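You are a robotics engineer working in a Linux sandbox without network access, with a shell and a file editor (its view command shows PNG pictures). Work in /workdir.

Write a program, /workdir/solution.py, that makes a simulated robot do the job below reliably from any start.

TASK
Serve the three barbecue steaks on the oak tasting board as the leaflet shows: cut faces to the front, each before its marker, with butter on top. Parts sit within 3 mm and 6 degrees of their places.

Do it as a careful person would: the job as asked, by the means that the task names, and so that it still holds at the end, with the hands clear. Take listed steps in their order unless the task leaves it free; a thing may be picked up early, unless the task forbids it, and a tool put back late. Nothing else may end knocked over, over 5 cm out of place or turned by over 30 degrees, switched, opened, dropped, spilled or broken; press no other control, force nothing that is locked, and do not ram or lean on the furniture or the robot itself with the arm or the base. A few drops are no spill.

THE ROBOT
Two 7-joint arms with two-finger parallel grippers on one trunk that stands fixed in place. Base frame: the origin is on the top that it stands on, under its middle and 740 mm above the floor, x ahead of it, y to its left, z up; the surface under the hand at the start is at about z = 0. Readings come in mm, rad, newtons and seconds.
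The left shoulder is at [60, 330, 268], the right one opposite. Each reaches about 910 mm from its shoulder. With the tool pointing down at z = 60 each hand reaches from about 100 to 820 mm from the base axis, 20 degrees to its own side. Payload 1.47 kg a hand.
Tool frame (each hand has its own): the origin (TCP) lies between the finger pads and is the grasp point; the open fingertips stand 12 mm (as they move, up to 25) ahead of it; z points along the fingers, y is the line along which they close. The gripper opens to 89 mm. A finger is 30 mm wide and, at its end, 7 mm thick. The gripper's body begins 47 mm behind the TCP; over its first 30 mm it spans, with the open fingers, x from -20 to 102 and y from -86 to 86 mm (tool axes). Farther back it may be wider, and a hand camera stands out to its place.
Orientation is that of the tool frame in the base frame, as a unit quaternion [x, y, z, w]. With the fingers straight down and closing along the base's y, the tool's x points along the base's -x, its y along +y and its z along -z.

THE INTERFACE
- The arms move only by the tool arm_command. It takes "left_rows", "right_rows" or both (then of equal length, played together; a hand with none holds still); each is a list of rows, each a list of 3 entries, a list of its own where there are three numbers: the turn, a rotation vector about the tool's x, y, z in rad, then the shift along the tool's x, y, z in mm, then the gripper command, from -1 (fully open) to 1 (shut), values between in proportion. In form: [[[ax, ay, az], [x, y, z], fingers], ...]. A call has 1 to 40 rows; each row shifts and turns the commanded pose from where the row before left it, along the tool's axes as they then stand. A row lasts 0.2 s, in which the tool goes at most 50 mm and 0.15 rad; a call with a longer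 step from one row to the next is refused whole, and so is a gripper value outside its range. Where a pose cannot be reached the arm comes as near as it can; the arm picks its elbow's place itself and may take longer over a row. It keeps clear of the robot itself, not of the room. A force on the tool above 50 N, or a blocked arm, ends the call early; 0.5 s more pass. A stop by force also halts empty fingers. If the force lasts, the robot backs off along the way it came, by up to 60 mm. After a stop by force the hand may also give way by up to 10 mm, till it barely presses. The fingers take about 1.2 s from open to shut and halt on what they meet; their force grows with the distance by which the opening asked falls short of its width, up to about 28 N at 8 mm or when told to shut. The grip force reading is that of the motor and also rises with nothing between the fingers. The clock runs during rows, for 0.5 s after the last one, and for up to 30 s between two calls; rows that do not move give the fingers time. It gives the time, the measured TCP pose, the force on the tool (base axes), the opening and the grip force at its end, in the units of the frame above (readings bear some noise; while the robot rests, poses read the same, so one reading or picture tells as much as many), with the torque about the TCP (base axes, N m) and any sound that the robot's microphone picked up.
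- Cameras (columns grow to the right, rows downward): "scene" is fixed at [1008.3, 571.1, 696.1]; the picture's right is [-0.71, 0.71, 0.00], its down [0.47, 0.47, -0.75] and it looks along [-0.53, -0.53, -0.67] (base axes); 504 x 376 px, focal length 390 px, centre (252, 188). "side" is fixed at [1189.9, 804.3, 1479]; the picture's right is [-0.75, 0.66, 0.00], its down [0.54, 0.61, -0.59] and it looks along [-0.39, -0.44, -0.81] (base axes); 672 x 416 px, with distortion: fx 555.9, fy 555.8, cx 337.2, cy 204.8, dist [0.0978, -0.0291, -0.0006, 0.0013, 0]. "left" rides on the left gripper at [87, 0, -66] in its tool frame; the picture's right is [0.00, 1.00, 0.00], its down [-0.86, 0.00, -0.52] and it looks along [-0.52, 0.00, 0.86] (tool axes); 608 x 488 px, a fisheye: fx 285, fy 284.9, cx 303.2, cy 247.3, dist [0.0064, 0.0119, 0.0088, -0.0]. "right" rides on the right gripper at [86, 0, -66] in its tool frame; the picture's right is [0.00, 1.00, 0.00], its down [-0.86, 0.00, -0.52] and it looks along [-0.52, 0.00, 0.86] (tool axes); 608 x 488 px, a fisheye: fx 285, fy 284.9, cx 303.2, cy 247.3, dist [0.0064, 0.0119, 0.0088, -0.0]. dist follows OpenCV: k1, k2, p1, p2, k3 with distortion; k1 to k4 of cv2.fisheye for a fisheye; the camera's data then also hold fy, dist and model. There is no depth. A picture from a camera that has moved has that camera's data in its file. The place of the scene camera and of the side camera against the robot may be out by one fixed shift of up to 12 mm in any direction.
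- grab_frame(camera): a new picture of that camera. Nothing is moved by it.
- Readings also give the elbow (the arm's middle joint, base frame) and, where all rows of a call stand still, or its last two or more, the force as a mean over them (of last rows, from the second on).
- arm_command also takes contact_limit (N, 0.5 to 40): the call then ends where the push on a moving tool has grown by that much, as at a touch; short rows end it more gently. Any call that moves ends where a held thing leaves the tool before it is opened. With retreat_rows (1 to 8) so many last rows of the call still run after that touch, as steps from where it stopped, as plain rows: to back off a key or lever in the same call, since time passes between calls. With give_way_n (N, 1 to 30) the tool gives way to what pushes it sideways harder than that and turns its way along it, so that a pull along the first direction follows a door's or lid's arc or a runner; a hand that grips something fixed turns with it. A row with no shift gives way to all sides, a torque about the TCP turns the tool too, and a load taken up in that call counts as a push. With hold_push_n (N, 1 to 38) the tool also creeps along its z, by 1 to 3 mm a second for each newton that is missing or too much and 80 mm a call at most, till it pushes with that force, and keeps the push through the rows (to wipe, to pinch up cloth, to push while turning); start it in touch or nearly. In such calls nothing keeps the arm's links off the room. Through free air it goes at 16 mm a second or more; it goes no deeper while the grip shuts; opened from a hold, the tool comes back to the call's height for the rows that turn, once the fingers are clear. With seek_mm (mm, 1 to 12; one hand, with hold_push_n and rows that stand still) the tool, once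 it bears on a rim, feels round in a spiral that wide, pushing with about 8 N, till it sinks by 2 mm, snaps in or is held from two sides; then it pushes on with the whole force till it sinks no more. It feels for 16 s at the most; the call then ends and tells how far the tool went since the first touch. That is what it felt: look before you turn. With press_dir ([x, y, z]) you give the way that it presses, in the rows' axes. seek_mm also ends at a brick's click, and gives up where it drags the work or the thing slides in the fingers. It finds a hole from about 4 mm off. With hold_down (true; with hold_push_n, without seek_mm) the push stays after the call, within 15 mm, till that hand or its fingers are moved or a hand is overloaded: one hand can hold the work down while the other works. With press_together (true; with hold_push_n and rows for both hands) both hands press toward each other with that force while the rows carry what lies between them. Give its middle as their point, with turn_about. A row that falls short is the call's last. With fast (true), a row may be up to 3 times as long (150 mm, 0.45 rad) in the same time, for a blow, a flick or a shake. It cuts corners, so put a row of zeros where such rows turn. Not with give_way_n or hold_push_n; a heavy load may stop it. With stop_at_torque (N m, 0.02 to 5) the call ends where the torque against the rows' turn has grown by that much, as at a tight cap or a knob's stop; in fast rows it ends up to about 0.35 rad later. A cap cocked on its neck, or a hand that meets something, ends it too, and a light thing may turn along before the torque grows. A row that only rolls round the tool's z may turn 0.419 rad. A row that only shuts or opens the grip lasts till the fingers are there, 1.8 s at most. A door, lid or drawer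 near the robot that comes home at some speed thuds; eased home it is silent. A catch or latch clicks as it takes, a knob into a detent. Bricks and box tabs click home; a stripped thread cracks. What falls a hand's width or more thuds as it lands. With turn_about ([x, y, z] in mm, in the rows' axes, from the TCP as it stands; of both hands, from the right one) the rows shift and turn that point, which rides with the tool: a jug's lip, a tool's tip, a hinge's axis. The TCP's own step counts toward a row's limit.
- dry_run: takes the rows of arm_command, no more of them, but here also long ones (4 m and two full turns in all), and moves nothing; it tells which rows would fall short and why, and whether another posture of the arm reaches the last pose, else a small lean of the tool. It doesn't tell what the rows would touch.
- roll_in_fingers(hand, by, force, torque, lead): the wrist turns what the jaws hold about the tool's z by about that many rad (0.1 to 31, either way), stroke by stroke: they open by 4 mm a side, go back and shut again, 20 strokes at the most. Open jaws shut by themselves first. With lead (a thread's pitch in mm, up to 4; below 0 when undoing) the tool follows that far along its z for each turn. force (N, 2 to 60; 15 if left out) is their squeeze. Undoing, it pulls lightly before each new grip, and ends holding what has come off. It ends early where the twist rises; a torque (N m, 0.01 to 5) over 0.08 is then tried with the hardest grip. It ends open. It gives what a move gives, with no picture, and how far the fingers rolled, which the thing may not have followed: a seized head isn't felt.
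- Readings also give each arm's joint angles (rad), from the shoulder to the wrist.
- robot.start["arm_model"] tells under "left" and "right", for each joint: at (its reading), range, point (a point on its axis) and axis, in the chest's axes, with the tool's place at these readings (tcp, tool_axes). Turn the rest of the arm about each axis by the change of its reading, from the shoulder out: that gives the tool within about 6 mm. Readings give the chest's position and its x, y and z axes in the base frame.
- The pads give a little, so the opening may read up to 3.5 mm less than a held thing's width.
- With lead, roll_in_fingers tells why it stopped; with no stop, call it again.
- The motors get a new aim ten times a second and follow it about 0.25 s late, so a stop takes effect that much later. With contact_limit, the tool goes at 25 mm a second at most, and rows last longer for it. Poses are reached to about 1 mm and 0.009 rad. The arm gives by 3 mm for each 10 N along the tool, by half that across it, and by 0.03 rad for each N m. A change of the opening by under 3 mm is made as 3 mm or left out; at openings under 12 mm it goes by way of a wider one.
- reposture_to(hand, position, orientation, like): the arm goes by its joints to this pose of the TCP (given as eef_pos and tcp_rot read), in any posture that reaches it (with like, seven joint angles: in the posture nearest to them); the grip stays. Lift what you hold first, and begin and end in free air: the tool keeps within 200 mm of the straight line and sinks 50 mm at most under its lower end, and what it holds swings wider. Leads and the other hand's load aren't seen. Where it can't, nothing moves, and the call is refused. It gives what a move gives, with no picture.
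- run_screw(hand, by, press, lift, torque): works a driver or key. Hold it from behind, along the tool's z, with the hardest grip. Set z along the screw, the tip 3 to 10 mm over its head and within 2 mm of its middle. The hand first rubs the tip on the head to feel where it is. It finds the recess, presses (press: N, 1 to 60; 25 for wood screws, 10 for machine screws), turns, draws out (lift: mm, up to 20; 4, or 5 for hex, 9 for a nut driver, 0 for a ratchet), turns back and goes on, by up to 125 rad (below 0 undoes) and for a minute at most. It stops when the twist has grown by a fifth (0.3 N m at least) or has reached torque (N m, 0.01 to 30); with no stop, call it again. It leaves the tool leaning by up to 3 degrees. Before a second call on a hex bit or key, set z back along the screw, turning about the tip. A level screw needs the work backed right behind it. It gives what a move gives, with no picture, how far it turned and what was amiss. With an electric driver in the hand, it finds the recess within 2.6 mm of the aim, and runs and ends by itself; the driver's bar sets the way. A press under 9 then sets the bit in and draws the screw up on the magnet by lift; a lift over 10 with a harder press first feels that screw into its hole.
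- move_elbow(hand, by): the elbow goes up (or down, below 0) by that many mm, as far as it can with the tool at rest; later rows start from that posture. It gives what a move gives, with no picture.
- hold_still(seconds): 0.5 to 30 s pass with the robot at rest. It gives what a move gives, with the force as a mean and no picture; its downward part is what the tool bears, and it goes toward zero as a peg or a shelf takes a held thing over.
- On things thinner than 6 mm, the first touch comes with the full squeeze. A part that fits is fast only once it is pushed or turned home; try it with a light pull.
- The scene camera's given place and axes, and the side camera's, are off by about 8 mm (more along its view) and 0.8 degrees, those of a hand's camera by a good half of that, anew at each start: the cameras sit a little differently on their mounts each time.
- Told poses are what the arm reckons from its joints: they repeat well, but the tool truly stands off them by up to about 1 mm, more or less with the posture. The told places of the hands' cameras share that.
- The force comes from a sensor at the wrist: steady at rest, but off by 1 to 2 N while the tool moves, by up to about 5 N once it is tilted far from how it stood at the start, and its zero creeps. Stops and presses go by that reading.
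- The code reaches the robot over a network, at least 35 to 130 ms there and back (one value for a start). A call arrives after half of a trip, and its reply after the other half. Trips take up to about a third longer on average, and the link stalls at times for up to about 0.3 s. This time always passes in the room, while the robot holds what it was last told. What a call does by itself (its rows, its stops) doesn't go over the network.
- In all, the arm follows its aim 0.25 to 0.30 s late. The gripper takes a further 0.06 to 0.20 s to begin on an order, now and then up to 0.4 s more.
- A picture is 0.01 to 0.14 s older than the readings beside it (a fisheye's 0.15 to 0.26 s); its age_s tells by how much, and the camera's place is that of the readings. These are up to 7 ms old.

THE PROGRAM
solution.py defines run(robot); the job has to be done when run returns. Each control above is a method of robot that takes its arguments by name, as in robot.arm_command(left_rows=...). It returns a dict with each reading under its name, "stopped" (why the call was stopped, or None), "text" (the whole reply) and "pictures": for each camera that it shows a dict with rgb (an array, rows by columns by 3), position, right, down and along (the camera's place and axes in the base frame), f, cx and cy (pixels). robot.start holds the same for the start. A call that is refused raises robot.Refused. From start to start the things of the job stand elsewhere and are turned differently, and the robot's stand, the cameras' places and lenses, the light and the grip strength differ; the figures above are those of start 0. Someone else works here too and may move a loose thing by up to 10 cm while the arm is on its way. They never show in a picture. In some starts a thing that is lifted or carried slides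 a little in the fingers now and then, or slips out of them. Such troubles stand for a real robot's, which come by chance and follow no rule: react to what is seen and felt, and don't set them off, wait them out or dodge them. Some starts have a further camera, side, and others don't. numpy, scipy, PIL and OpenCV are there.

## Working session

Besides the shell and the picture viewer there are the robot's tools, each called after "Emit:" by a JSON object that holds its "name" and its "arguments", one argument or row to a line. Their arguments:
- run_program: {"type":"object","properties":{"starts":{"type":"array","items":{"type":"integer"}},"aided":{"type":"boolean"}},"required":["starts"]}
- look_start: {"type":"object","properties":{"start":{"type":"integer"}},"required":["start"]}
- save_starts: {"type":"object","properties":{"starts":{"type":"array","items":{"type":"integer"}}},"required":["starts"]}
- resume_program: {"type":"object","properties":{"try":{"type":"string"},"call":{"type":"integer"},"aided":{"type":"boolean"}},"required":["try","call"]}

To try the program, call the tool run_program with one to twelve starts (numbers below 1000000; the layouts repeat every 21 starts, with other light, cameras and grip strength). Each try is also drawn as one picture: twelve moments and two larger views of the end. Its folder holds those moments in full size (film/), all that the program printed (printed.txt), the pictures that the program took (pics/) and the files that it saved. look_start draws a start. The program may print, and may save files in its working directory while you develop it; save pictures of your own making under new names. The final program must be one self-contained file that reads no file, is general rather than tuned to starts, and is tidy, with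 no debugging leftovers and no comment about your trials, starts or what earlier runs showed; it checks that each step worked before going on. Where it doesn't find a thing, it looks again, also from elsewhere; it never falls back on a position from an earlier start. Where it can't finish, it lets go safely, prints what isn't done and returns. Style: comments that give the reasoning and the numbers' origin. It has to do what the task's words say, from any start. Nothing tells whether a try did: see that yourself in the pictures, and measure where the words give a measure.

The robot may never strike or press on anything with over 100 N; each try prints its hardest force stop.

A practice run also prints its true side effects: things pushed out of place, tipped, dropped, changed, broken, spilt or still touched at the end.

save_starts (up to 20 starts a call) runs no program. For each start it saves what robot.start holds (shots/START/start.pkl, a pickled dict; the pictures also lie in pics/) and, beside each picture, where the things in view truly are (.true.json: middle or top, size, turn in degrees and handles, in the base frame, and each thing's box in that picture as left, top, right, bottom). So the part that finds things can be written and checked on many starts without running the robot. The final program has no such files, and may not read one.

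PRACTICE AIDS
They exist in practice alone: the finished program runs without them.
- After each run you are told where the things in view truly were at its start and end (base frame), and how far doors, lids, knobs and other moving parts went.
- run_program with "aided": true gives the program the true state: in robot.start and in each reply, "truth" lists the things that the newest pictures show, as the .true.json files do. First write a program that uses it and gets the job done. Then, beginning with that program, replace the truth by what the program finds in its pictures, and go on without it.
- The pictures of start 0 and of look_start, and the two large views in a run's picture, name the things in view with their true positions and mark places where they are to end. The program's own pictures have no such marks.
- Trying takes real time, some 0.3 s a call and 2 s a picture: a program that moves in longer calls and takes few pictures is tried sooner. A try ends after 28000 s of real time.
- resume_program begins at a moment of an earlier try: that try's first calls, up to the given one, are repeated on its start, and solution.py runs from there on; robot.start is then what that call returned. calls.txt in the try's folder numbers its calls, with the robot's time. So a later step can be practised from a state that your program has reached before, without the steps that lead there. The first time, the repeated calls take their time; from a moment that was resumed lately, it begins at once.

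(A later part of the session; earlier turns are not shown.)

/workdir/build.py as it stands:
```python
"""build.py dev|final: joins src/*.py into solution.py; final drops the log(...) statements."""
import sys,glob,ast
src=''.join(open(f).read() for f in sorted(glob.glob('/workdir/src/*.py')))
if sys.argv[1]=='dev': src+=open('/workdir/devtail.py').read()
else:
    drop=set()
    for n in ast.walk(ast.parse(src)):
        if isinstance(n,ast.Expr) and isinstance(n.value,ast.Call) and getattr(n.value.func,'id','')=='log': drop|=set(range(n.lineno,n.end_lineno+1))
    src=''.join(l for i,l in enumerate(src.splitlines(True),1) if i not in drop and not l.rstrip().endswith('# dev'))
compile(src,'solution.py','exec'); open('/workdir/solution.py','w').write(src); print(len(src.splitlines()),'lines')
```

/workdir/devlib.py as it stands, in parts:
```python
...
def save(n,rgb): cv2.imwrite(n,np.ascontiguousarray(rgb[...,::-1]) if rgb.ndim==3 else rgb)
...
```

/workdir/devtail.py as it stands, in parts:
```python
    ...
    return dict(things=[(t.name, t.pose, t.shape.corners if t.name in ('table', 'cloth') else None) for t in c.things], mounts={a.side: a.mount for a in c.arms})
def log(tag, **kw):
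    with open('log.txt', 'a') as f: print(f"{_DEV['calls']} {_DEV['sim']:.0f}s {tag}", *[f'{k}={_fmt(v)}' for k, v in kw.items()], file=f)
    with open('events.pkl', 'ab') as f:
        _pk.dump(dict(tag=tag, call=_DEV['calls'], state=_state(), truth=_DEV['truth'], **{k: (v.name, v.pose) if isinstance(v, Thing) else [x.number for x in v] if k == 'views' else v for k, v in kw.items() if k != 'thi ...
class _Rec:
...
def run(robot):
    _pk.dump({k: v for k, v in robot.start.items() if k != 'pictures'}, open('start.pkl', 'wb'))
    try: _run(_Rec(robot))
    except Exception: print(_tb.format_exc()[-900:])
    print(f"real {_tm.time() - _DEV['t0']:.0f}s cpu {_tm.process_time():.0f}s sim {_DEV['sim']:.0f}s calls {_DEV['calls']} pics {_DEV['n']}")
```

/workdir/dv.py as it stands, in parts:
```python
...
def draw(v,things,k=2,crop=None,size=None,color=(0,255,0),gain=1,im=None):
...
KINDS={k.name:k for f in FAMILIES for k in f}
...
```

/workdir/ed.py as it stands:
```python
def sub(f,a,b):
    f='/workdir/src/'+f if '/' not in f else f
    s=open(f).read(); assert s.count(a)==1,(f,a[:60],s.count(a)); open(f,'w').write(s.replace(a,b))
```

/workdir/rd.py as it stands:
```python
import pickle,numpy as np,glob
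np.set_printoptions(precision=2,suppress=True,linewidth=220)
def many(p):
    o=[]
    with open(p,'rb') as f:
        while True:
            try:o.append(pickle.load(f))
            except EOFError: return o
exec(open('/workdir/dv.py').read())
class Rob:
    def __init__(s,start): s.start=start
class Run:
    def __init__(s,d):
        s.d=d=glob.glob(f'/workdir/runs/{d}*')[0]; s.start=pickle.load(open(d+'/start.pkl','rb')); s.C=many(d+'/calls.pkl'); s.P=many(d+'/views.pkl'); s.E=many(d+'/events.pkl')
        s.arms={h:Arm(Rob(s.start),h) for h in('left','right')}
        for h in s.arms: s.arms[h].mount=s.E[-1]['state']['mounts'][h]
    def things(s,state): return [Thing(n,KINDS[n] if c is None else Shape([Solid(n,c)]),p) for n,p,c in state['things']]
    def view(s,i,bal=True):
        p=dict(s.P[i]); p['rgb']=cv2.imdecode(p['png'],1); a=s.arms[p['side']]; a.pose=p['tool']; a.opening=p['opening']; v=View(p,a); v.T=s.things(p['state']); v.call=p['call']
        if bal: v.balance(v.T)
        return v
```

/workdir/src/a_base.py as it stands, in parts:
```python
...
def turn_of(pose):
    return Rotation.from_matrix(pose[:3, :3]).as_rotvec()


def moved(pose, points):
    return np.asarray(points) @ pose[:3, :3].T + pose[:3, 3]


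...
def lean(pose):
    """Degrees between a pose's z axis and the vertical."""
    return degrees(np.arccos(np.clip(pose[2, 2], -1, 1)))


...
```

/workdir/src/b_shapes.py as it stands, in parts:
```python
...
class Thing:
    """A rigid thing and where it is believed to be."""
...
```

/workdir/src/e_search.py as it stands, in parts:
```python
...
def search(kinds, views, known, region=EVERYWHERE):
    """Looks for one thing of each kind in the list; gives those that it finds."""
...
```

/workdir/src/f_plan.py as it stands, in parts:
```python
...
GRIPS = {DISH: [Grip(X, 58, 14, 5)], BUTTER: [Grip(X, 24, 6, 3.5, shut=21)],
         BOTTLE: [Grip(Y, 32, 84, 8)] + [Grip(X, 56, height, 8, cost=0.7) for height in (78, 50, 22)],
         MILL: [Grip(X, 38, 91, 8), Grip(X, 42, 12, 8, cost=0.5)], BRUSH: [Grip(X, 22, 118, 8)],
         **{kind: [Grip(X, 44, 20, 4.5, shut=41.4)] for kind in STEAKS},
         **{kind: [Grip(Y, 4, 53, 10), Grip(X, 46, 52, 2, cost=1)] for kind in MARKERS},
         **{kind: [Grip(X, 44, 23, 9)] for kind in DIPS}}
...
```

```bash
cd /workdir && python - <<'EOF'
from ed import sub
sub('/workdir/devtail.py','''**{k: (v.name, v.pose) if isinstance(v, Thing) else [x.number for x in v] if k == 'views' else v for k, v in kw.items() if k != 'things'}), f)''','''**{k: _plain(v) for k, v in kw.items()}), f)''')
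sub('/workdir/devtail.py','''def log(tag, **kw):''','''def _plain(v):
    return (v.name, v.pose) if isinstance(v, Thing) else v.number if isinstance(v, View) else [_plain(x) for x in v] if isinstance(v, (list, tuple)) else v
def log(tag, **kw):''')
sub('/workdir/devtail.py','''    except Exception: print(_tb.format_exc()[-900:])''','''    except Exception: print('\\n'.join(l[:140] for l in _tb.format_exc().splitlines() if '^^' not in l and '~~' not in l)[-900:])''')
EOF
python build.py dev
```

```text
1895 lines
```

Emit:
{"name": "run_program", "arguments": {
  "starts": [0,2],
  "aided": true
}}

```text
start 0: the program ran to its end; ended at 1500 s after 968 calls; force stops 0; side effects: none; picture: runs/015_start0/film.png
truly, at the start (base frame, mm): oak tasting board middle [495.0, 10.0, 11.0], turned 88.0 degrees; cast iron dish middle [565.0, -464.0, 15.0], turned 27.0 degrees; rare steak middle [550.0, 320.0, 24.0], turned 90.0 degrees; herb butter round middle [661.0, 227.0, 16.0], turned 126.0 degrees; rare marker middle [415.0, -240.0, 43.0], turned 90.0 degrees; barbecue sauce dip middle [610.0, -346.0, 25.0], turned -172.0 degrees; cast iron dish middle [512.0, -320.0, 18.0], turned 90.0 degrees; medium steak middle [550.0, 400.0, 24.0], turned 90.0 degrees; herb butter round middle [483.0, 254.0, 16.0], turned 158.0 degrees; medium marker middle [415.0, -400.0, 43.0], turned 90.0 degrees; chili flakes dip middle [625.0, -240.0, 25.0], turned 90.0 degrees; cast iron dish middle [512.0, -240.0, 18.0], turned 90.0 degrees; well done steak middle [550.0, 240.0, 24.0], turned 90.0 degrees; herb butter round middle [690.0, 384.0, 11.0], turned -109.0 degrees; well done marker middle [415.0, -320.0, 43.0], turned 90.0 degrees; horseradish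 dip middle [658.0, -419.0, 25.0], turned 63.0 degrees
truly, at the end (base frame, mm): oak tasting board middle [498.0, 9.0, 11.0], turned 88.0 degrees; cast iron dish middle [488.0, 48.0, 24.0], turned 88.0 degrees; rare steak middle [483.0, -113.0, 34.0], turned 88.0 degrees; herb butter round middle [481.0, -33.0, 55.0], turned 91.0 degrees; rare marker middle [409.0, -110.0, 38.0], turned 88.0 degrees; barbecue sauce dip middle [567.0, -115.0, 30.0], turned -145.0 degrees; cast iron dish middle [482.0, -112.0, 24.0], turned 88.0 degrees; medium steak middle [486.0, -33.0, 34.0], turned 88.0 degrees; herb butter round middle [477.0, -112.0, 55.0], turned 132.0 degrees; medium marker middle [411.0, -29.0, 38.0], turned -92.0 degrees; chili flakes dip middle [571.0, -35.0, 30.0], turned 122.0 degrees; cast iron dish middle [484.0, -32.0, 24.0], turned 88.0 degrees; well done steak middle [488.0, 48.0, 34.0], turned 88.0 degrees; herb butter round middle [483.0, 48.0, 55.0], turned -119.0 degrees; well done marker middle [414.0, 50.0, 38.0], turned 87.0 degrees; horseradish dip middle [574.0, 45.0, 30.0], turned 109.0 degrees
the dish slipped out of the fingers
the fingers did not close on the butter
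the mill is not where it was
the mill is not where it was
the mill is not where it was
the mill is not where it was
the mill is not where it was
All parts are in their places.
real 792s cpu 146s sim 1500s calls 968 pics 194

start 2: the program ran to its end; ended at 5523 s after 3345 calls; force stops 0; side effects: none; picture: runs/015_start2/film.png
truly, at the start (base frame, mm): oak tasting board middle [476.0, -4.0, 11.0], turned 92.0 degrees; cast iron dish middle [498.0, -438.0, 18.0], turned -109.0 degrees; rare steak middle [555.0, 320.0, 24.0], turned 93.0 degrees; herb butter round middle [484.0, 231.0, 16.0], turned -31.0 degrees; rare marker middle [424.0, -235.0, 43.0], turned 86.0 degrees; barbecue sauce dip middle [643.0, -322.0, 25.0], turned 65.0 degrees; cast iron dish middle [515.0, -322.0, 18.0], turned 86.0 degrees; medium steak middle [558.0, 408.0, 24.0], turned 152.0 degrees; herb butter round middle [621.0, 298.0, 16.0], turned 163.0 degrees; medium marker middle [413.0, -395.0, 43.0], turned 86.0 degrees; chili flakes dip middle [634.0, -251.0, 25.0], turned 86.0 degrees; cast iron dish middle [521.0, -242.0, 18.0], turned 86.0 degrees; well done steak middle [560.0, 240.0, 24.0], turned 93.0 degrees; herb butter round middle [692.0, 330.0, 12.0], turned -46.0 degrees; well done marker middle [419.0, -315.0, 43.0], turned 86.0 degrees; horseradish dip middle [692.0, -409.0, 21.0], turned 180.0 degrees
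truly, at the end (base frame, mm): oak tasting board middle [476.0, -4.0, 11.0], turned 92.0 degrees; cast iron dish middle [469.0, -126.0, 24.0], turned -87.0 degrees; rare steak middle [468.0, -125.0, 34.0], turned 92.0 degrees; herb butter round middle [461.0, -48.0, 55.0], turned 20.0 degrees; rare marker middle [395.0, -130.0, 38.0], turned 92.0 degrees; barbecue sauce dip middle [555.0, -123.0, 30.0], turned 69.0 degrees; cast iron dish middle [466.0, -47.0, 24.0], turned 92.0 degrees; medium steak middle [467.0, -46.0, 34.0], turned 93.0 degrees; herb butter round middle [466.0, -126.0, 55.0], turned 137.0 degrees; medium marker middle [392.0, -50.0, 38.0], turned -88.0 degrees; chili flakes dip middle [551.0, -42.0, 30.0], turned 103.0 degrees; cast iron dish middle [462.0, 34.0, 24.0], turned 92.0 degrees; well done steak middle [463.0, 33.0, 34.0], turned 93.0 degrees; herb butter round middle [456.0, 33.0, 55.0], turned -136.0 degrees; well done marker middle [388.0, 30.0, 38.0], turned 93.0 degrees; horseradish dip middle [692.0, -409.0, 21.0], turned 180.0 degrees
the butter slipped out of the fingers
the horseradish dip is not where it was
the horseradish dip is not where it was
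the horseradish dip is not where it was
the horseradish dip is not where it was
the horseradish dip is not where it was
the horseradish dip is not where it was
the horseradish dip is not where it was
the horseradish dip is not where it was
the mill did not go down to its place
the mill slipped out of the fingers
the mill is not where it was
the mill is not where it was
the mill is not where it was
the mill is not where it was
the mill is not where it was
the mill is not where it was
the mill is not where it was
the brush did not go down to its place
the horseradish dip is not where it was
the horseradish dip is not where it was
the horseradish dip is not where it was
the horseradish dip is not where it was
the horseradish dip is not where it was
the horseradish dip is not where it was
the horseradish dip is not where it was
the horseradish dip is not where it was
the mill is not where it was
the mill is not where it was
the mill is not where it was
the mill is not where it was
the mill is not where it was
the mill is not where it was
the mill is not where it was
the mill is not where it was
the butter slipped out of the fingers
the horseradish dip is not where it was
the horseradish dip is not where it was
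the horseradish dip is not where it was
the horseradish dip is not where it was
the horseradish dip is not where it was
the horseradish dip is not where it was
the horseradish dip is not where it was
the horseradish dip is not where it was
the mill is not where it was
the mill is not where it was
the mill is not where it was
no mill was found
the horseradish dip is not where it was
the horseradish dip is not where it was
the horseradish dip is not where it was
the horseradish dip is not where it was
the horseradish dip is not where it was
the horseradish dip is not where it was
the horseradish dip is not where it was
the horseradish dip is not where it was
the mill is not where it was
the mill is not where it was
the mill is not where it was
the mill is not where it was
the mill is not where it was
the mill is not where it was
the mill is not where it was
the mill is not where it was
Not in place: horseradish dip, mill
real 2755s cpu 440s sim 5523s calls 3345 pics 771
```

View /workdir/runs/015_start0/film.png

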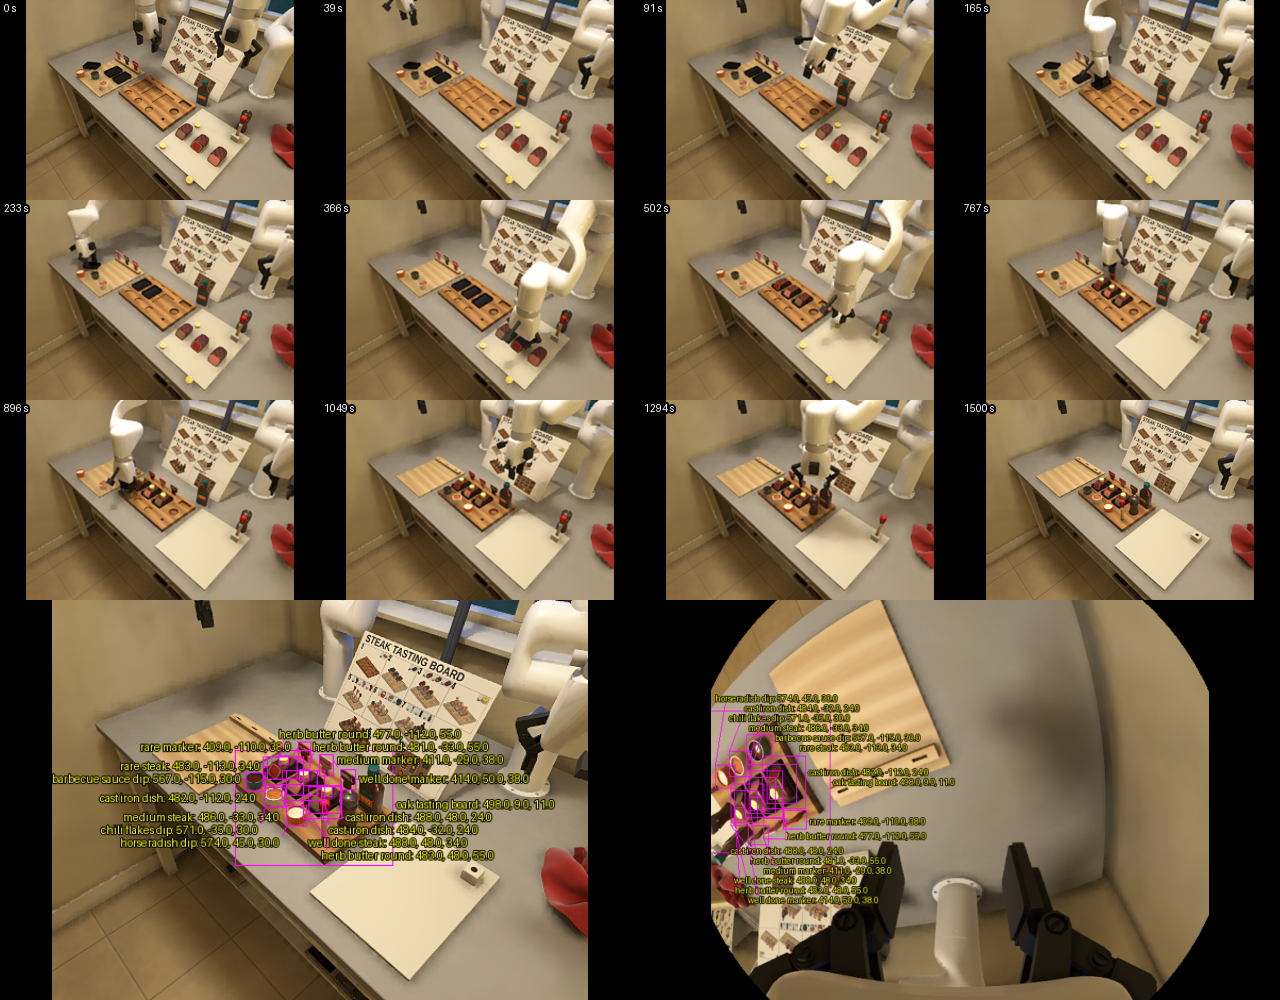

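```bash
cd /workdir && cat > lg.py <<'EOF'
"""lg.py RUN tags [name-regex] [from-to]: compact log view"""
import sys,glob,re
d=glob.glob(f'/workdir/runs/{sys.argv[1]}')[0]; tags=sys.argv[2].split(','); pat=sys.argv[3] if len(sys.argv)>3 else ''; a,b=map(int,sys.argv[4].split('-')) if len(sys.argv)>4 else (0,1e9)
for l in open(d+'/log.txt'):
    w=l.split()
    if a<=int(w[0])<=b and (tags==['all'] or w[2] in tags or w[1] in tags) and re.search(pat,l):
        l=re.sub(r'-?0\.0\b','0',l.strip()); l=re.sub(r'held=\(.*?\) ','',l); l=re.sub(r' \d+s ',' ',l,count=1); l=re.sub(r'\[(#\d+), .*?(#\d+)\]',r'\1-\2',l)
        print(l[:260])
EOF
python lg.py 015_start0 all '' 60-260 | grep -v " route " | cut -c1-230
```

```text
63 find found=[leaflet@([275.9 16.9 3.4][-0.3 -0.2 85.3]), pine tray@([530 -320.3 0][-0.1 -0.1 89.7]), white tray@([530.7 319.9 0.1][0.1 0.1 90]), dish@([512.0 -240.9 8.7][0 0 89.8]), dish@([564.8 -463.6 6.2][7.6 -3.7 27.1]), dish
74 examine thing=dish@([512.0 -320.2 8.8][0 0 -90.3]) marks=[0.94, 0.97] odds=[2.38, 1.75] change=[0.64, 0.15] at=([-328.9 -26.2 7.9][0.3 0.1 -178.6]) views=#16-#17 names=[1.99]
84 grip thing=dish@([512.0 -320.2 8.8][0 0 -90.3]) miss=[0.2 -0.9 0.5] opening=58.00 squeeze=27.60 force=[-0.1 0 0.4]
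88 sight thing=dish@([465.7 -111.7 37.7][-0.1 0.1 88.2]) firm=0.55 share=0.57 dfirm=([-0.6 0 -0.8][0 0.1 0]) dslid=([-0.8 0 -0.7][0 0.1 0]) views=[#18]
88 board share=0.71 moved=([-0.2 -0.8 0.4][0.1 0 -0.5])
93 lower miss=[0.4 0.1 11.4] depth=7.00
94 felt left=-0.24 force=[0 0.1 -2.3] stopped=True
102 board share=0.74 moved=([0.2 0.2 -0.2][-0.1 -0.2 0])
102 examine thing=dish@([480.2 -111.5 14.9][0.1 -0.1 87.4]) marks=[0.88] odds=[1.13, 2.36] change=[0.82, 0.35] at=([-121.4 11.5 15.0][0 0 -0.3]) views=#19-#20 names=[1.61]
108 examine thing=dish@([512.3 -240.1 8.8][0 0 89.7]) marks=[0.99, 0.99] odds=[2.33, 1.37] change=[0.85, 0.05] at=([-248.6 -25.6 9.1][0 0.1 1.9]) views=#21-#22 names=[1.74]
111 grip thing=dish@([512.3 -240.1 8.8][0 0 89.7]) miss=[-0.2 0.4 0.1] opening=58.00 squeeze=22.90 force=[0 -0.1 0.2]
115 sight thing=dish@([467.2 -31.6 37.1][-0.1 -0.1 87.9]) firm=0.53 share=0.52 dfirm=([0 0 -1.1][0 -0.1 0]) dslid=([-5.1 0 -4.4][0 7.8 0]) views=[#23]
115 board share=0.72 moved=([-0.1 0.3 0.3][0.1 0.2 0.1])
120 lower miss=[-0.7 0 10.8] depth=7.00
121 felt left=-0.29 force=[0.2 -0.1 -2.2] stopped=True
129 board share=0.78 moved=([0.1 0.3 -0.1][0 0 0])
129 examine thing=dish@([481.8 -32.0 15.4][-0.1 0.1 87.9]) marks=[0.90] odds=[0.98, 2.28] change=[0.40, 0.01] at=([-41.9 12.4 15.0][0 0 0]) views=#24-#25 names=[1.48]
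135 examine thing=dish@([565.3 -463.5 6.9][1.8 9.7 -152.6]) marks=[1.18, 1.20] odds=[2.56, 2.60] change=[1.15, 2.40] at=([-470 -87.1 5.6][-7.2 -5.1 119.1]) views=#26-#27 names=[2.59]
146 grip thing=dish@([565.3 -463.5 6.9][1.8 9.7 -152.6]) miss=[-0.7 0.1 -0.3] opening=58.00 squeeze=22.60 force=[0.2 0.2 0.3]
150 sight thing=dish@([470.6 48.3 37.0][0 0 87.7]) firm=0.13 share=0.53 dfirm=([-0.3 0 1.9][0 -1.5 0]) dslid=([-5.4 0 3.0][0 7.8 0]) views=[#28]
150 board share=0.72 moved=([-0.1 0.2 0.3][0 -0.1 0])
156 sight thing=dish@([470.4 48.1 37.4][0 0.2 87.8]) firm=0.41 share=0.54 dfirm=([0.4 0 -0.6][0 0.5 0]) dslid=([4.1 0 3.1][0 -7.2 0]) views=[#29]
156 board share=0.76 moved=([0.1 0 0.1][0 0 0])
161 lower miss=[0.4 0.3 11.4] depth=7.00
162 felt left=9.79 force=[-1.9 1.0 -2.1] stopped=True
163 pressed left=9.79 force=[-2.3 1.6 -2.2] stopped=True
164 REPLY stopped in row 3 (right hand): the held thing left the tool; the commanded pose is now the measured one []
164 trouble text=the fingers are empty opening=47.60 thing=dish@([484.6 37.4 17.5][-2.7 -2.7 88.2])
167 trouble text=the dish slipped out of the fingers
184 find found=[dish@([485.8 47.8 15.7][0 0.2 87.9])] lost=[] views=#30-#33
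200 board share=0.79 moved=([-0.5 -3.6 -0.6][-0.1 0 0.1])
200 review thing=dish share=0.73 distance=0.19 angle=0.02 views=#34-#37
200 review thing=dish share=0.74 distance=0.77 angle=0.08 views=#34-#37
200 review thing=dish share=0.73 distance=1.01 angle=0.11 views=#34-#37
209 board share=0.75 moved=([0.2 0.2 0.2][-0.1 0 0])
209 examine thing=dish@([488.6 47.8 15.3][-0.2 0 87.9]) marks=[1.08] odds=[2.45, 1.59, 2.35] change=[0.63, 0.07] at=([38.3 11.7 15.0][0 0 0]) views=#38-#40 names=[2.15]
218 examine thing=rare steak@([550.4 320 8.9][0 0 89.8]) marks=[0.92, 0.92] odds=[2.29, 1.18] change=[0.94, 0.08] at=([312.7 -40.1 9.1][0.1 -0.1 1.9]) views=#41-#42 names=[1.60, 0.77, 0.76]
225 grip thing=rare steak@([550.4 320 8.9][0 0 89.8]) miss=[0.1 -0.4 0.1] opening=43.20 squeeze=5.60 force=[-0.3 0.4 0.4]
229 sight thing=rare steak@([468.7 -112.4 47.8][-0.5 0.2 87.9]) firm=0.38 share=0.40 dfirm=([0.2 0 1.1][0 0.2 0]) dslid=([-1.0 0 9.0][0 -15.3 0]) views=[#43]
229 board share=0.69 moved=([-0.4 0.3 -0.4][0 0.1 0])
234 lower miss=[1.0 0.1 16.2] depth=13.00
235 felt left=0.56 force=[-0.5 0.4 0.1] stopped=False
243 board share=0.79 moved=([0.1 0.3 0.1][0.1 -0.2 0.1])
243 examine thing=rare steak@([482.8 -112.9 20.1][0 0 87.9]) marks=[0.59] odds=[0.18, 1.39] change=[0.66, 0.18] at=([-122.1 11.3 20][0 0 -0.2]) views=#44-#45 names=[0.64, 0.45, 0.45]
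249 examine thing=medium steak@([550.4 400 8.8][0 0 90.3]) marks=[0.96, 0.96] odds=[2.22, 1.34] change=[0.82, 0.06] at=([392.8 -38.7 9.2][0 0 2.3]) views=#46-#47 names=[0.94, 1.67, 0.77]
256 grip thing=medium steak@([550.4 400 8.8][0 0 90.3]) miss=[0.2 -0.3 -1.0] opening=43.20 squeeze=5.90 force=[-0.4 0.5 1.3]
260 sight thing=medium steak@([470.8 -33.0 49.3][-0.2 0 88.1]) firm=0.26 share=0.36 dfirm=([-0.5 0 2.2][0 0.8 0]) dslid=([1.3 0 10.8][0 -17.2 0]) views=[#48]
260 board share=0.75 moved=([0.1 -0.6 0.4][-0.1 0.1 0])
```

```bash
cd /workdir && cat >> rd.py <<'EOF'
TN={'dish':'cast iron dish','well steak':'well done steak','butter':'herb butter round','well marker':'well done marker','barbecue dip':'barbecue sauce dip','chili dip':'chili flakes dip'}
def true_of(truth,name,centre):
    c=[x for x in truth if x['name']==TN.get(name,name)]
    return min(c,key=lambda x:norm(centre-x['centre'])) if c else None
EOF
cat > t32.py <<'EOF'
from rd import *
for rn in sys.argv[1:]:
    R=Run(rn); print(rn)
    for e in R.E:
        if e['tag']=='sight':
            n,pose=e['thing']; k=KINDS[n]; p=R.P[e['views'][0]]; c=moved(pose,k.middle); t=true_of(e['truth'],n,c)
            f=lambda d:f"({d[0,3]:5.1f} {d[2,3]:5.1f} {degrees(turn_of(d)[1]):5.1f})"
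            print(f"{e['call']:4d} #{e['views'][0]:<3d} {n:15s} firm {e['firm']:.2f} {f(e['dfirm'])} slid {e['share']:.2f} {f(e['dslid'])}", '' if t is None else f"true {((np.array(t['centre'])-c)@p['tool'][:3,:3]).round(1)} tilt {t['tilt']}/{lean(pose):.0f}")
EOF
python t32.py 015_start0 015_start2; python - <<'EOF'
from rd import *
R=Run('015_start0'); print(R.E[5]['truth'][:2])
EOF
```

```text
015_start0
  88 #18  dish            firm 0.55 ( -0.6  -0.8   0.1) slid 0.57 ( -0.8  -0.7   0.1) true [-0.8 -0.6 -0.3] tilt 0/0
 115 #23  dish            firm 0.53 ( -0.0  -1.1  -0.1) slid 0.52 ( -5.1  -4.4   7.8) true [-0.2 -0.6  0. ] tilt 0/0
 150 #28  dish            firm 0.13 ( -0.3   1.9  -1.5) slid 0.53 ( -5.4   3.0   7.8) true [-0.7 -0.7  7. ] tilt 0/0
 156 #29  dish            firm 0.41 (  0.4  -0.6   0.5) slid 0.54 (  4.1   3.1  -7.2) true [ 4.1 -0.   3.8] tilt 7/0
 229 #43  rare steak      firm 0.38 (  0.2   1.1   0.2) slid 0.40 ( -1.0   9.0 -15.3) true [ 0.3 -0.3  1.9] tilt 1/1
 260 #48  medium steak    firm 0.26 ( -0.5   2.2   0.8) slid 0.36 (  1.3  10.8 -17.2) true [0.2 0.  3.4] tilt 1/0
 263 #49  medium steak    firm 0.37 (  0.6  -1.0   0.1) slid 0.57 ( -0.6  -6.7  15.0) true [ 0.4 -0.4 -6.5] tilt 18/0
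 266 #50  medium steak    firm 0.51 ( -0.4   0.7   0.9) slid 0.47 (  0.7   6.4 -13.9) true [-0.4 -0.5  0.3] tilt 3/0
 297 #55  well steak      firm 0.24 ( -0.2   2.5  -0.9) slid 0.61 (  0.2   4.9  -2.0) true [-0.5  0.1  4. ] tilt 1/0
 300 #56  well steak      firm 0.59 ( -0.0   0.4  -0.7) slid 0.60 ( -0.1   0.5  -0.9) true [-0.5 -0.2 -1.1] tilt 3/0
 333 #61  butter          firm 0.42 ( -1.7   1.4  -3.0) slid 0.41 ( -1.7   1.3  -3.9) true [-0.1 -0.  -0.8] tilt 1/0
 386 #70  butter          firm 0.43 ( -2.3   1.2  -2.8) slid 0.43 ( -2.3   1.2  -2.9) true [-0.8  0.1 -0.6] tilt 0/0
 423 #75  butter          firm 0.68 ( -0.1   0.4   0.0) slid 0.69 ( -0.5   0.8   0.1) true [-0.2 -0.2  1.1] tilt 1/0
 447 #80  rare marker     firm 0.64 (  0.0  -1.4  -0.3) slid 0.64 (  1.0  -1.8  -1.3) true [ 0.2 -0.4 -0.8] tilt 0/0
 481 #85  rare marker     firm 0.58 ( -0.9  -0.3   0.2) slid 0.65 (  0.3  -1.6  -0.3) true [ 0.3 -0.4 -1.1] tilt 0/0
 510 #90  rare marker     firm 0.29 (  1.0  -2.0   4.1) slid 0.46 (  2.7   5.9   7.4) true [ 2.3  0.1 18.2] tilt 0/0
 513 #91  rare marker     firm 0.38 ( -1.9   1.5   2.4) slid 0.58 ( -1.3  11.6  -5.3) true [-3.5 -0.  12.7] tilt 8/1
 516 #92  rare marker     firm 0.60 (  0.7  -0.2  -0.9) slid 0.66 (  2.9  -1.5  -2.8) true [ 0.1 -0.4  0.4] tilt 2/0
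 548 #97  medium marker   firm 0.66 (  2.2  -0.7  -1.1) slid 0.66 (  2.2  -0.7  -1.3) true [0.7 0.1 1.2] tilt 1/0
 579 #102 well marker     firm 0.27 (  0.1  -2.0   2.1) slid 0.29 ( -2.1  -1.4   4.5) true [-0.6 -0.7 -0.9] tilt 0/0
 606 #107 barbecue dip    firm 0.40 (  0.3  -0.7  -0.7) slid 0.41 (  0.3  -0.7  -0.6) true [-0.3  0.1 -0.2] tilt 0/0
 634 #112 chili dip       firm 0.50 ( -0.8   0.7   0.3) slid 0.51 ( -0.9   0.7   0.3) true [-0.  -1.  -0.5] tilt 0/0
 669 #117 horseradish dip firm 0.45 (  0.6  -0.9  -0.6) slid 0.44 (  0.6  -1.0  -0.6) true [ 0.3 -0.5  0.5] tilt 0/0
 701 #122 bottle          firm 0.24 (  0.6   0.5  -0.6) slid 0.31 (  1.3   2.5   2.5) 
 731 #127 mill            firm 0.23 ( -0.6   0.5   1.2) slid 0.27 (-11.5   7.1  16.3) 
 931 #187 brush           firm 0.51 (  0.8  -0.9  -0.5) slid 0.51 (  1.3  -1.5  -0.8) 
015_start2
 144 #34  dish            firm 0.62 (  0.3  -0.8   0.0) slid 0.62 (  0.3  -0.8   0.0) true [-0.   0.4 -0. ] tilt 0/0
 169 #39  dish            firm 0.56 ( -0.5  -1.0   0.5) slid 0.56 ( -0.5  -1.0   0.5) true [-0.1  0.1 -0.8] tilt 0/0
 201 #44  dish            firm 0.56 ( -0.4  -1.0   0.3) slid 0.57 ( -0.3  -1.1   0.4) true [-0.3  0.1 -0.7] tilt 0/0
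 237 #49  rare steak      firm 0.51 (  0.2   0.6  -3.0) slid 0.41 ( -3.2   5.8  -9.9) true [-1.1  0.8 -0.6] tilt 0/0
 264 #54  medium steak    firm 0.52 (  0.3   0.4  -2.7) slid 0.52 (  0.4   0.3  -2.6) true [ 0.1  0.9 -0.6] tilt 0/0
 295 #59  well steak      firm 0.60 (  0.3   0.4  -2.4) slid 0.60 (  0.3   0.5  -2.5) true [-0.5  0.5 -0. ] tilt 0/0
 322 #64  butter          firm 0.52 ( -1.6   1.1  -2.6) slid 0.54 ( -1.6   1.1  -2.6) true [ 1.   1.2 -0.2] tilt 1/0
 406 #81  butter          firm 0.62 ( -1.5   1.5  -3.6) slid 0.63 ( -1.5   1.6  -3.6) true [-0.2  0.9 -0.1] tilt 1/0
 439 #86  butter          firm 0.61 ( -2.4   2.0  -0.5) slid 0.62 ( -2.8   2.2  -1.9) true [0.1 0.3 2.3] tilt 3/0
 467 #91  rare marker     firm 0.71 ( -0.0  -1.7   1.7) slid 0.71 (  1.9  -2.5  -0.3) true [-0.4 -0.5 -0.7] tilt 0/0
 495 #96  medium marker   firm 0.74 (  0.9  -0.4   0.7) slid 0.74 (  0.9  -0.4   0.8) true [1.1 0.5 0.2] tilt 0/0
 522 #101 well marker     firm 0.25 (  0.3  -0.8  -0.4) slid 0.29 (  4.7  -5.9   7.0) true [-0.1 -0.  -0.3] tilt 0/0
 549 #106 barbecue dip    firm 0.43 (  0.6  -1.0  -0.5) slid 0.45 (  0.6  -1.0  -0.6) true [-0.4 -0.  -0.5] tilt 0/0
 576 #111 chili dip       firm 0.53 ( -2.4   1.9   0.6) slid 0.60 ( -0.3  -1.2  -0.6) true [-1.4  0.4  0.2] tilt 0/0
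 922 #188 bottle          firm 0.32 (  0.9  -1.0  -0.7) slid 0.34 ( -0.1   2.3   4.0) 
 951 #193 mill            firm 0.16 ( -0.2   1.5  -0.7) slid 0.26 ( -1.3  12.6   2.2) 
 954 #194 mill            firm 0.30 ( -0.4   0.4  -0.0) slid 0.31 ( -0.4   0.4  -0.2) 
 966 #195 mill            firm 0.33 (  0.5   0.7  -0.8) slid 0.34 (  0.5   0.6  -1.0) 
1301 #279 brush           firm 0.46 ( -0.4   0.2  -0.5) slid 0.47 ( -0.4   0.2  -0.4) 
1313 #280 brush           firm 0.46 ( -0.5   0.4  -0.6) slid 0.46 ( -0.1  -0.0  -1.1) 
2096 #470 rare steak      firm 0.35 (  0.6   0.1  -1.2) slid 0.42 ( -0.3   6.2 -13.4) true [-1.   0.2  2.1] tilt 5/0
2129 #475 butter          firm 0.68 ( -2.0   1.0  -2.8) slid 0.68 ( -2.0   1.1  -2.8) true [-0.1  0.5 -1. ] tilt 0/0
[{'name': 'oak tasting board', 'centre': [495.0, 10.0, 11.0], 'size': [330.0, 210.0, 22.0], 'yaw': 88.0, 'tilt': 0, 'foot_top_z': [0.0, 22.0]}, {'name': 'cast iron dish', 'centre': [565.0, -464.0, 15.0], 'size': [58.0, 92.0, 18.0], 'yaw': 27.0, 'tilt': 7, 'foot_top_z': [0.0, 31.0]}]
```

```bash
cd /workdir && python lg.py 015_start0 examine,trouble,grip,felt,pressed,sought,REPLY,flecks 'butter|marker|felt|pressed|sought|flecks' 310-600 | sed 's/ names=.*//; s/thing=//' | cut -c1-200
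```

```text
320 examine butter@([482.8 254.0 9.0][0 0 99.1]) marks=[1.22, 1.22] odds=[2.55, 2.28] change=[0.88, 0.00] at=([244.5 25.1 9.2][0 -0.2 11.2]) views=#59-#60
320 flecks height=12 darkest=[0.46, 0.71]
320 flecks height=0 darkest=[]
320 flecks height=12 darkest=[0.46, 0.71]
329 grip butter@([482.8 254.0 9.0][0 0 99.1]) miss=[0.4 -0.2 -0.2] opening=22.90 squeeze=3.70 force=[-0.4 0.6 -0.1]
339 felt left=-0.37 force=[-0.3 0.2 -0.2] stopped=False
347 examine butter@([477.5 -112.6 48.9][0 0 57.3]) marks=[1.09] odds=[1.69, 2.13] change=[0.58, 0.08] at=([-122.3 16.5 48.5][0 -0.1 -30.6]) views=#62-#63
347 flecks height=12 darkest=[0.47, 0.75]
347 flecks height=0 darkest=[]
347 flecks height=12 darkest=[0.47, 0.75]
353 examine butter@([660.7 226.9 8.7][0 0 176.0]) marks=[1.21, 1.22] odds=[2.54, 2.49] change=[1.60, 0.00] at=([223.7 -154.3 8.8][-0.1 -0.1 88.1]) views=#64-#65
353 flecks height=12 darkest=[0.51, 0.67]
353 flecks height=0 darkest=[]
353 flecks height=12 darkest=[0.51, 0.67]
361 grip butter@([660.7 226.9 8.7][0 0 176.0]) miss=[-0.1 -0.5 -0.4] opening=21.30 squeeze=0.00 force=[-0.3 0.4 0.3]
363 trouble text=the fingers did not close on the butter
369 examine butter@([619.3 262.4 8.7][0 0 134.7]) marks=[-0.58, 1.16] odds=[2.44, 1.78] change=[54.51, 0.00] at=([257.6 -111.6 8.9][0 -0.1 46.7]) views=#66-#67
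369 flecks height=12 darkest=[0.64]
369 flecks height=0 darkest=[]
369 flecks height=12 darkest=[0.64]
375 examine butter@([619.9 262.4 8.7][0 0 -147.6]) marks=[1.19, 1.22] odds=[2.53, 2.42] change=[0.61, 0.00] at=([257.7 -112.2 8.9][-0.1 -0.1 124.5]) views=#68-#69
375 flecks height=12 darkest=[0.47, 0.66]
375 flecks height=0 darkest=[]
375 flecks height=12 darkest=[0.47, 0.66]
382 grip butter@([619.9 262.4 8.7][0 0 -147.6]) miss=[0.1 0.4 0.1] opening=22.90 squeeze=4.40 force=[-0.4 0.2 0.3]
392 felt left=0.52 force=[-0.6 -0.1 0.2] stopped=False
400 examine butter@([480.9 -33.6 48.9][0 0 56.8]) marks=[1.12] odds=[1.68, 2.20] change=[1.34, 0.12] at=([-42.9 16.1 48.5][0 -0.1 -31.2]) views=#71-#72
400 flecks height=12 darkest=[0.48, 0.77]
400 flecks height=0 darkest=[]
400 flecks height=12 darkest=[0.48, 0.77]
406 examine butter@([687.3 383.5 6.8][-19.2 23.7 -68.4]) marks=[1.05, 1.06] odds=[1.37, 0.97] change=[0.94, 3.32] at=([381.3 -175.4 7.4][3.6 39.8 -153.4]) views=#73-#74
406 flecks height=12 darkest=[0.57, 0.69]
406 flecks height=0 darkest=[]
406 flecks height=12 darkest=[0.57, 0.69]
416 grip butter@([687.3 383.5 6.8][-19.2 23.7 -68.4]) miss=[0.3 0.1 -0.5] opening=22.40 squeeze=2.80 force=[-0.1 0.1 0.2]
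425 felt left=0.41 force=[-0.4 0 -0.1] stopped=False
433 examine butter@([482.8 47.2 48.7][0 0 89.1]) marks=[1.27] odds=[2.64, 2.19] change=[0.25, 0.26] at=([37.8 16.9 48.5][-0.1 -0.2 1.1]) views=#76-#77
433 flecks height=12 darkest=[0.61, 0.76]
433 flecks height=0 darkest=[]
433 flecks height=12 darkest=[0.61, 0.76]
440 examine rare marker@([414.4 -240.1 10.3][0.3 0.4 89.5]) marks=[1.11, 1.11] odds=[1.47, 2.23] change=[0.32, 0.32] at=([-251.7 75.0 8.8][0.3 -0.2 1.5]) views=#78-#79
443 grip rare marker@([414.4 -240.1 10.3][0.3 0.4 89.5]) miss=[0 0.3 0.5] opening=3.90 squeeze=25.90 force=[0 0.3 -0.4]
453 felt left=-0.33 force=[-0.1 0.5 0.2] stopped=True
461 examine rare marker@([404.9 -109.4 5.9][-0.3 0.1 87.3]) marks=[1.03, 1.03] odds=[2.16, 1.79] change=[3.32, 0.15] at=([-122.1 89.3 6.0][0 0 -0.1]) views=#81-#82
467 examine rare marker@([404.9 -109.5 5.8][-0.4 0.1 87.3]) marks=[0.95, 0.95] odds=[1.66, 2.28] change=[0.06, 0.01] at=([-122.2 89.3 6.0][0 0 -0.2]) views=#83-#84
477 grip rare marker@([404.9 -109.5 5.8][-0.4 0.1 87.3]) miss=[0.9 1.7 -0.4] opening=3.90 squeeze=25.30 force=[3.0 0.3 -0.5]
487 felt left=-0.50 force=[-0.1 0.5 0] stopped=True
495 examine rare marker@([410.3 -109.5 5.7][-0.3 0.1 87.6]) marks=[0.78] odds=[2.48, 0.31] change=[2.25, 0.00] at=([-121.7 83.8 6.0][0 0 0]) views=#86-#87
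501 examine rare marker@([410.5 -109.2 6.2][-0.3 0.1 87.7]) marks=[0.83] odds=[0.43, 2.35] change=[0.08, 0.13] at=([-121.7 83.8 6.0][0 0 0.1]) views=#88-#89
506 grip rare marker@([410.5 -109.2 6.2][-0.3 0.1 87.7]) miss=[-0.1 -0.9 -0.1] opening=3.90 squeeze=25.70 force=[-3.1 0.5 0.9]
519 felt left=1.19 force=[0 0.3 0.4] stopped=True
527 examine rare marker@([407.1 -109.7 6.5][-2.4 2.7 -92.5]) marks=[0.98] odds=[1.88, 0.56] change=[1.05, 3.40] at=([-122.3 87.0 6.3][-0.5 -5.3 179.9]) views=#93-#94
533 examine medium marker@([414.8 -400.1 11.9][-0.1 0.1 89.9]) marks=[1.11, 1.11] odds=[2.11, 1.61] change=[1.16, 0.68] at=([-412.0 66.7 10.6][0.1 -0.1 2.4]) views=#95-#96
544 grip medium marker@([414.8 -400.1 11.9][-0.1 0.1 89.9]) miss=[-0.3 -0.5 0.5] opening=3.90 squeeze=25.40 force=[-0.1 0.5 -0.2]
554 felt left=1.80 force=[-0.2 0.2 0.3] stopped=True
555 pressed left=1.71 force=[-0.3 0.3 0.7] stopped=True
563 examine medium marker@([409.8 -29.3 6.0][-0.2 -0.1 87.5]) marks=[1.00] odds=[1.93, 1.84] change=[1.21, 0.06] at=([-42.1 87.2 6.0][0 0 0.1]) views=#98-#99
569 examine well marker@([414.5 -320.1 10.6][-0.2 0.2 -90.4]) marks=[1.04, 1.04] odds=[1.26, 2.04] change=[0.85, 1.27] at=([-332.4 69.7 10.1][0.2 0.7 -177.9]) views=#100-#101
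575 grip well marker@([414.5 -320.1 10.6][-0.2 0.2 -90.4]) miss=[0 -0.3 0.2] opening=3.90 squeeze=25.40 force=[0.4 0.2 -0.2]
585 felt left=0.61 force=[0.5 1.5 0.5] stopped=True
593 examine well marker@([414.6 49.9 5.8][-0.2 -0.1 87.2]) marks=[0.73] odds=[0.49, 1.04] change=[0.57, 0.25] at=([37.4 86.1 6.0][0 0 -0.3]) views=#103-#104
```

```bash
cd /workdir && python lg.py 015_start0 examine,trouble,felt,pressed,sought,REPLY '' 690-800 | sed 's/ names=.*//; s/thing=//' | cut -c1-200; echo; python lg.py 015_start2 examine,trouble,felt,pressed,sought,REPLY,grip '' 305-400 | sed 's/ names=.*//; s/thing=//' | cut -c1-200;  python lg.py 015_start2 examine,trouble,felt,pressed,sought,REPLY,grip '' 590-640 | sed 's/ names=.*//; s/thing=//' | cut -c1-200; python lg.py 015_start2 examine,trouble,felt,pressed,sought,REPLY,grip,lower '' 910-1020 | sed 's/ names=.*//; s/thing=//' | cut -c1-200; python lg.py 015_start2 examine,trouble,felt,pressed,sought,REPLY,grip,lower '' 1290-1335 | sed 's/ names=.*//; s/thing=//' | cut -c1-200
```

```text
690 examine bottle@([346.7 172.4 0][0 0 -82.0]) marks=[0.50, 0.57] odds=[1.35, 0.96] change=[1.81, 3.24] at=([156.4 158.8 0.1][0.1 0.2 -169.5]) views=#120-#121
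707 felt left=1.90 force=[-0.3 0 -1.8] stopped=True
708 pressed left=1.90 force=[-0.4 0 -1.5] stopped=True
718 examine bottle@([430.9 135.0 5.1][-0.2 0.1 88.1]) marks=[0.63] odds=[-0.02, 1.54] change=[1.04, 0.20] at=([123.6 72.9 6.0][0 0 0.2]) views=#123-#124
724 examine mill@([358.2 386.6 0][0 0 -162.3]) marks=[0.75, 0.76] odds=[1.19, 1.14] change=[0.68, 0.00] at=([372.3 154.8 1.5][-0.1 -0.1 109.8]) views=#125-#126
734 felt left=0.05 force=[-0.6 -0.1 1.2] stopped=True
742 examine mill@([502.7 132.1 7.8][-0.2 0.3 88.0]) marks=[0.38] odds=[0.23, -0.41] change=[0.71, 0.00] at=([123.5 0.5 8.0][0 0 0]) views=#128-#129
742 trouble text=the mill is not where it was
779 examine mill@([502.7 132.9 8.0][-0.2 0.1 87.9]) marks=[0.36] odds=[0.16, -0.19, 0.63] change=[0.56, 0.00] at=([123.9 0.9 8.0][0 0 0]) views=#138-#140
779 trouble text=the mill is not where it was

309 examine well steak@([463.2 34.0 20.2][0 0 92.0]) marks=[0.62] odds=[0.45, 1.99] change=[0.75, 0.82] at=([37.9 11.3 20][0 -0.1 -0.8]) views=#60-#61
315 examine butter@([620.9 299.0 9.0][0 0 -45.6]) marks=[1.17, 1.21] odds=[2.51, 2.24] change=[1.22, 0.80] at=([295.0 -159.1 9.3][0.1 -0.1 -138.4]) views=#62-#63
318 grip butter@([620.9 299.0 9.0][0 0 -45.6]) miss=[-0.2 0 0] opening=22.80 squeeze=3.50 force=[0.5 -0.1 0.1]
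328 felt left=-0.08 force=[0.4 0.2 0.2] stopped=False
336 examine butter@([465.7 -127.1 48.7][0 0 47.6]) marks=[1.04] odds=[1.42, 2.10] change=[1.78, 0.12] at=([-123.5 16.0 48.5][-0.1 0.1 -45.1]) views=#65-#66
342 examine butter@([484.1 231.4 9.2][0 0 132.2]) marks=[1.06, 1.06] odds=[1.81, 1.46] change=[1.22, 3.74] at=([233.7 -19.4 8.3][0 0.1 39.5]) views=#67-#68
348 examine butter@([484.0 232.2 9.2][0 0 132.4]) marks=[1.26, 1.25] odds=[2.55, 2.24] change=[0.77, 0.00] at=([234.5 -19.3 8.3][0 0.1 39.7]) views=#69-#70
354 grip butter@([484.0 232.2 9.2][0 0 132.4]) miss=[0.1 0.3 0] opening=22.40 squeeze=5.80 force=[0.6 0 0.6]
356 REPLY stopped in row 13 (left hand): the held thing left the tool; the commanded pose is now the measured one []
356 trouble text=the left arm stopped in row 13 (left hand): the held thing left the tool; the commanded pose is now the measured one opening=19.60 butter@([454.7 13.8 66.7][0.2 -0.2 44.1])
359 trouble text=the butter slipped out of the fingers
399 examine butter@([464.3 81.2 22.9][-0.2 1.4 139.6]) marks=[1.01, 1.03] odds=[2.09, 1.32] change=[1.86, 6.44] at=([84.7 8.1 22.7][0.8 0.9 46.9]) views=#79-#80
590 examine chili dip@([551.4 -41.4 14.6][-0.1 -0.2 92.3]) marks=[0.90] odds=[1.46, 1.62] change=[0.82, 0.00] at=([-41.2 -74.0 14.0][0 0 0]) views=#112-#113
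596 examine horseradish dip@([685.3 -410 7.9][26.4 16.3 127.4]) marks=[0.83, 0.84] odds=[2.05, -0.27] change=[2.03, 3.30] at=([-414.9 -192.6 7.4][24.7 -6.3 36.9]) views=#114-#115
596 trouble text=the horseradish dip is not where it was
640 examine horseradish dip@([686.0 -410.2 7.0][-33.1 -0.9 -162.5]) marks=[0.89, 0.91] odds=[2.09, -0.66] change=[1.01, 2.14] at=([-415.0 -193.5 6.4][18.7 -18.5 100.6]) views=#124-#125
640 trouble text=the horseradish dip is not where it was
911 examine bottle@([299.7 285.9 -2.7][0.3 -0.4 23.0]) marks=[0.77, 0.78] odds=[1.33, 1.09] change=[2.98, 1.16] at=([296.3 163.9 -2.0][0.1 -0.6 -69.3]) views=#186-#187
918 grip bottle@([299.7 285.9 -2.7][0.3 -0.4 23.0]) miss=[0.1 -0.2 -0.7] opening=31.80 squeeze=27.60 force=[-0.8 0 0.2]
927 lower miss=[-0.6 -0.1 19.5] depth=16.00
928 felt left=0.56 force=[-0.1 -0.1 -2.9] stopped=True
936 examine bottle@([398.2 117.8 5.9][0.1 -0.1 92.9]) marks=[0.59, 0.59] odds=[-0.13, 1.40] change=[1.03, 0.13] at=([124.4 73.0 6.0][0 0 0.1]) views=#189-#190
942 examine mill@([462.5 302.1 9.1][0 0 72.9]) marks=[0.74, 0.76] odds=[1.68, 1.42] change=[1.14, 0.35] at=([305.3 -0.1 8.6][0 0.1 -19.8]) views=#191-#192
947 grip mill@([462.5 302.1 9.1][0 0 72.9]) miss=[0.3 0.3 -0.7] opening=37.40 squeeze=28.00 force=[-0.6 0 0.5]
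958 lower miss=[-0.1 -0.1 18.2] depth=14.00
959 felt left=12.55 force=[-0.2 -0.4 0.3] stopped=True
960 pressed left=12.56 force=[-0.2 -0.6 1.2] stopped=True
961 sought left=13.76 force=[-1.5 -1.1 5.5] off=[-1.6 2.0 13.8]
961 trouble text=the mill did not go down to its place opening=36.80 mill@([469.5 122.6 21.8][-0.1 0.1 62.5])
971 lower miss=[-0.2 1.0 17.6] depth=14.00
972 felt left=13.43 force=[-0.6 -0.1 0.3] stopped=True
973 pressed left=13.32 force=[0 -0.5 0.5] stopped=True
974 REPLY stopped in row 3 (left hand): the held thing left the tool; the commanded pose is now the measured one []
974 trouble text=the fingers are empty opening=30.10 mill@([477.9 128.4 23.2][-0.3 -0.1 62.8])
977 trouble text=the mill slipped out of the fingers
1290 examine brush@([424.7 393.3 7.7][-0.2 0.3 -72.5]) marks=[1.08, 1.13] odds=[2.14, 2.67] change=[0.39, 0.24] at=([398.5 32.5 8.2][0.2 0.3 -165.3]) views=#277-#278
1297 grip brush@([424.7 393.3 7.7][-0.2 0.3 -72.5]) miss=[0.1 -0.9 0] opening=22.80 squeeze=27.30 force=[0.2 -0.1 0.1]
1306 lower miss=[-0.2 -0.6 25.6] depth=22.00
1307 felt left=19.12 force=[0.4 -0.2 0.4] stopped=True
1308 pressed left=18.62 force=[0.6 0.1 0.1] stopped=True
1308 trouble text=the brush did not go down to its place opening=22.80 brush@([538.5 122.7 18.3][-0.3 0.1 62.9])
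1318 lower miss=[-0.2 0.1 26.1] depth=22.00
1319 felt left=1.23 force=[0.2 0.1 0.7] stopped=True
1327 examine brush@([538.2 123.1 0][-0.2 0 92.8]) marks=[0.77] odds=[1.48, 1.09] change=[0.69, 0.00] at=([123.3 -68.0 0][0 0 0]) views=#281-#282
```

```bash
cd /workdir && cat > sv.py <<'EOF'
"""sv.py OUT RUN:view[:name] ... : crops of logged views with the believed thing drawn"""
from rd import *
out=[]; RR={}
for a in sys.argv[2:]:
    rn,i,*nm=a.split(':'); R=RR.setdefault(rn,None) or Run(rn); RR[rn]=R; i=int(i); v=R.view(i,False)
    ev=[e for e in R.E if e['tag'] in('examine','sight') and i in e['views']]
    if nm and nm[0]=='full': im=cv2.resize(draw(v,[t for t in v.T if t.shape in GRIPS] if len(nm)>1 else [],1),(498,400),interpolation=cv2.INTER_AREA)
    else:
        t=Thing(ev[0]['thing'][0],KINDS[ev[0]['thing'][0]],ev[0]['thing'][1]) if not nm else min([t for t in v.T if t.name==nm[0]],key=lambda t:norm(t.centre-v.tool[:3,3]))
        a_,b_=draw(v,[],3,t,400,gain=1.3),draw(v,[t],3,t,400,gain=1.3); im=cv2.addWeighted(a_,.6,b_,.4,0)
    cv2.putText(im,f'{rn[-2:]}#{i}',(4,16),0,.5,(255,255,0),1); out.append(im)
rows=[]; cur=[]
for im in out:
    if sum(x.shape[1] for x in cur)+im.shape[1]>1600: rows.append(cur); cur=[]
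    cur.append(im)
rows.append(cur); W=max(sum(x.shape[1] for x in r) for r in rows)
save(f'v/{sys.argv[1]}.png',np.vstack([np.pad(np.hstack(r),((0,0),(0,W-sum(x.shape[1] for x in r)),(0,0))) for r in rows]))
EOF
python sv.py a1 015_start0:127 015_start0:128 015_start0:129 015_start0:123 015_start2:114 015_start2:115 015_start2:194 015_start2:195
```

```text
(no output)
```

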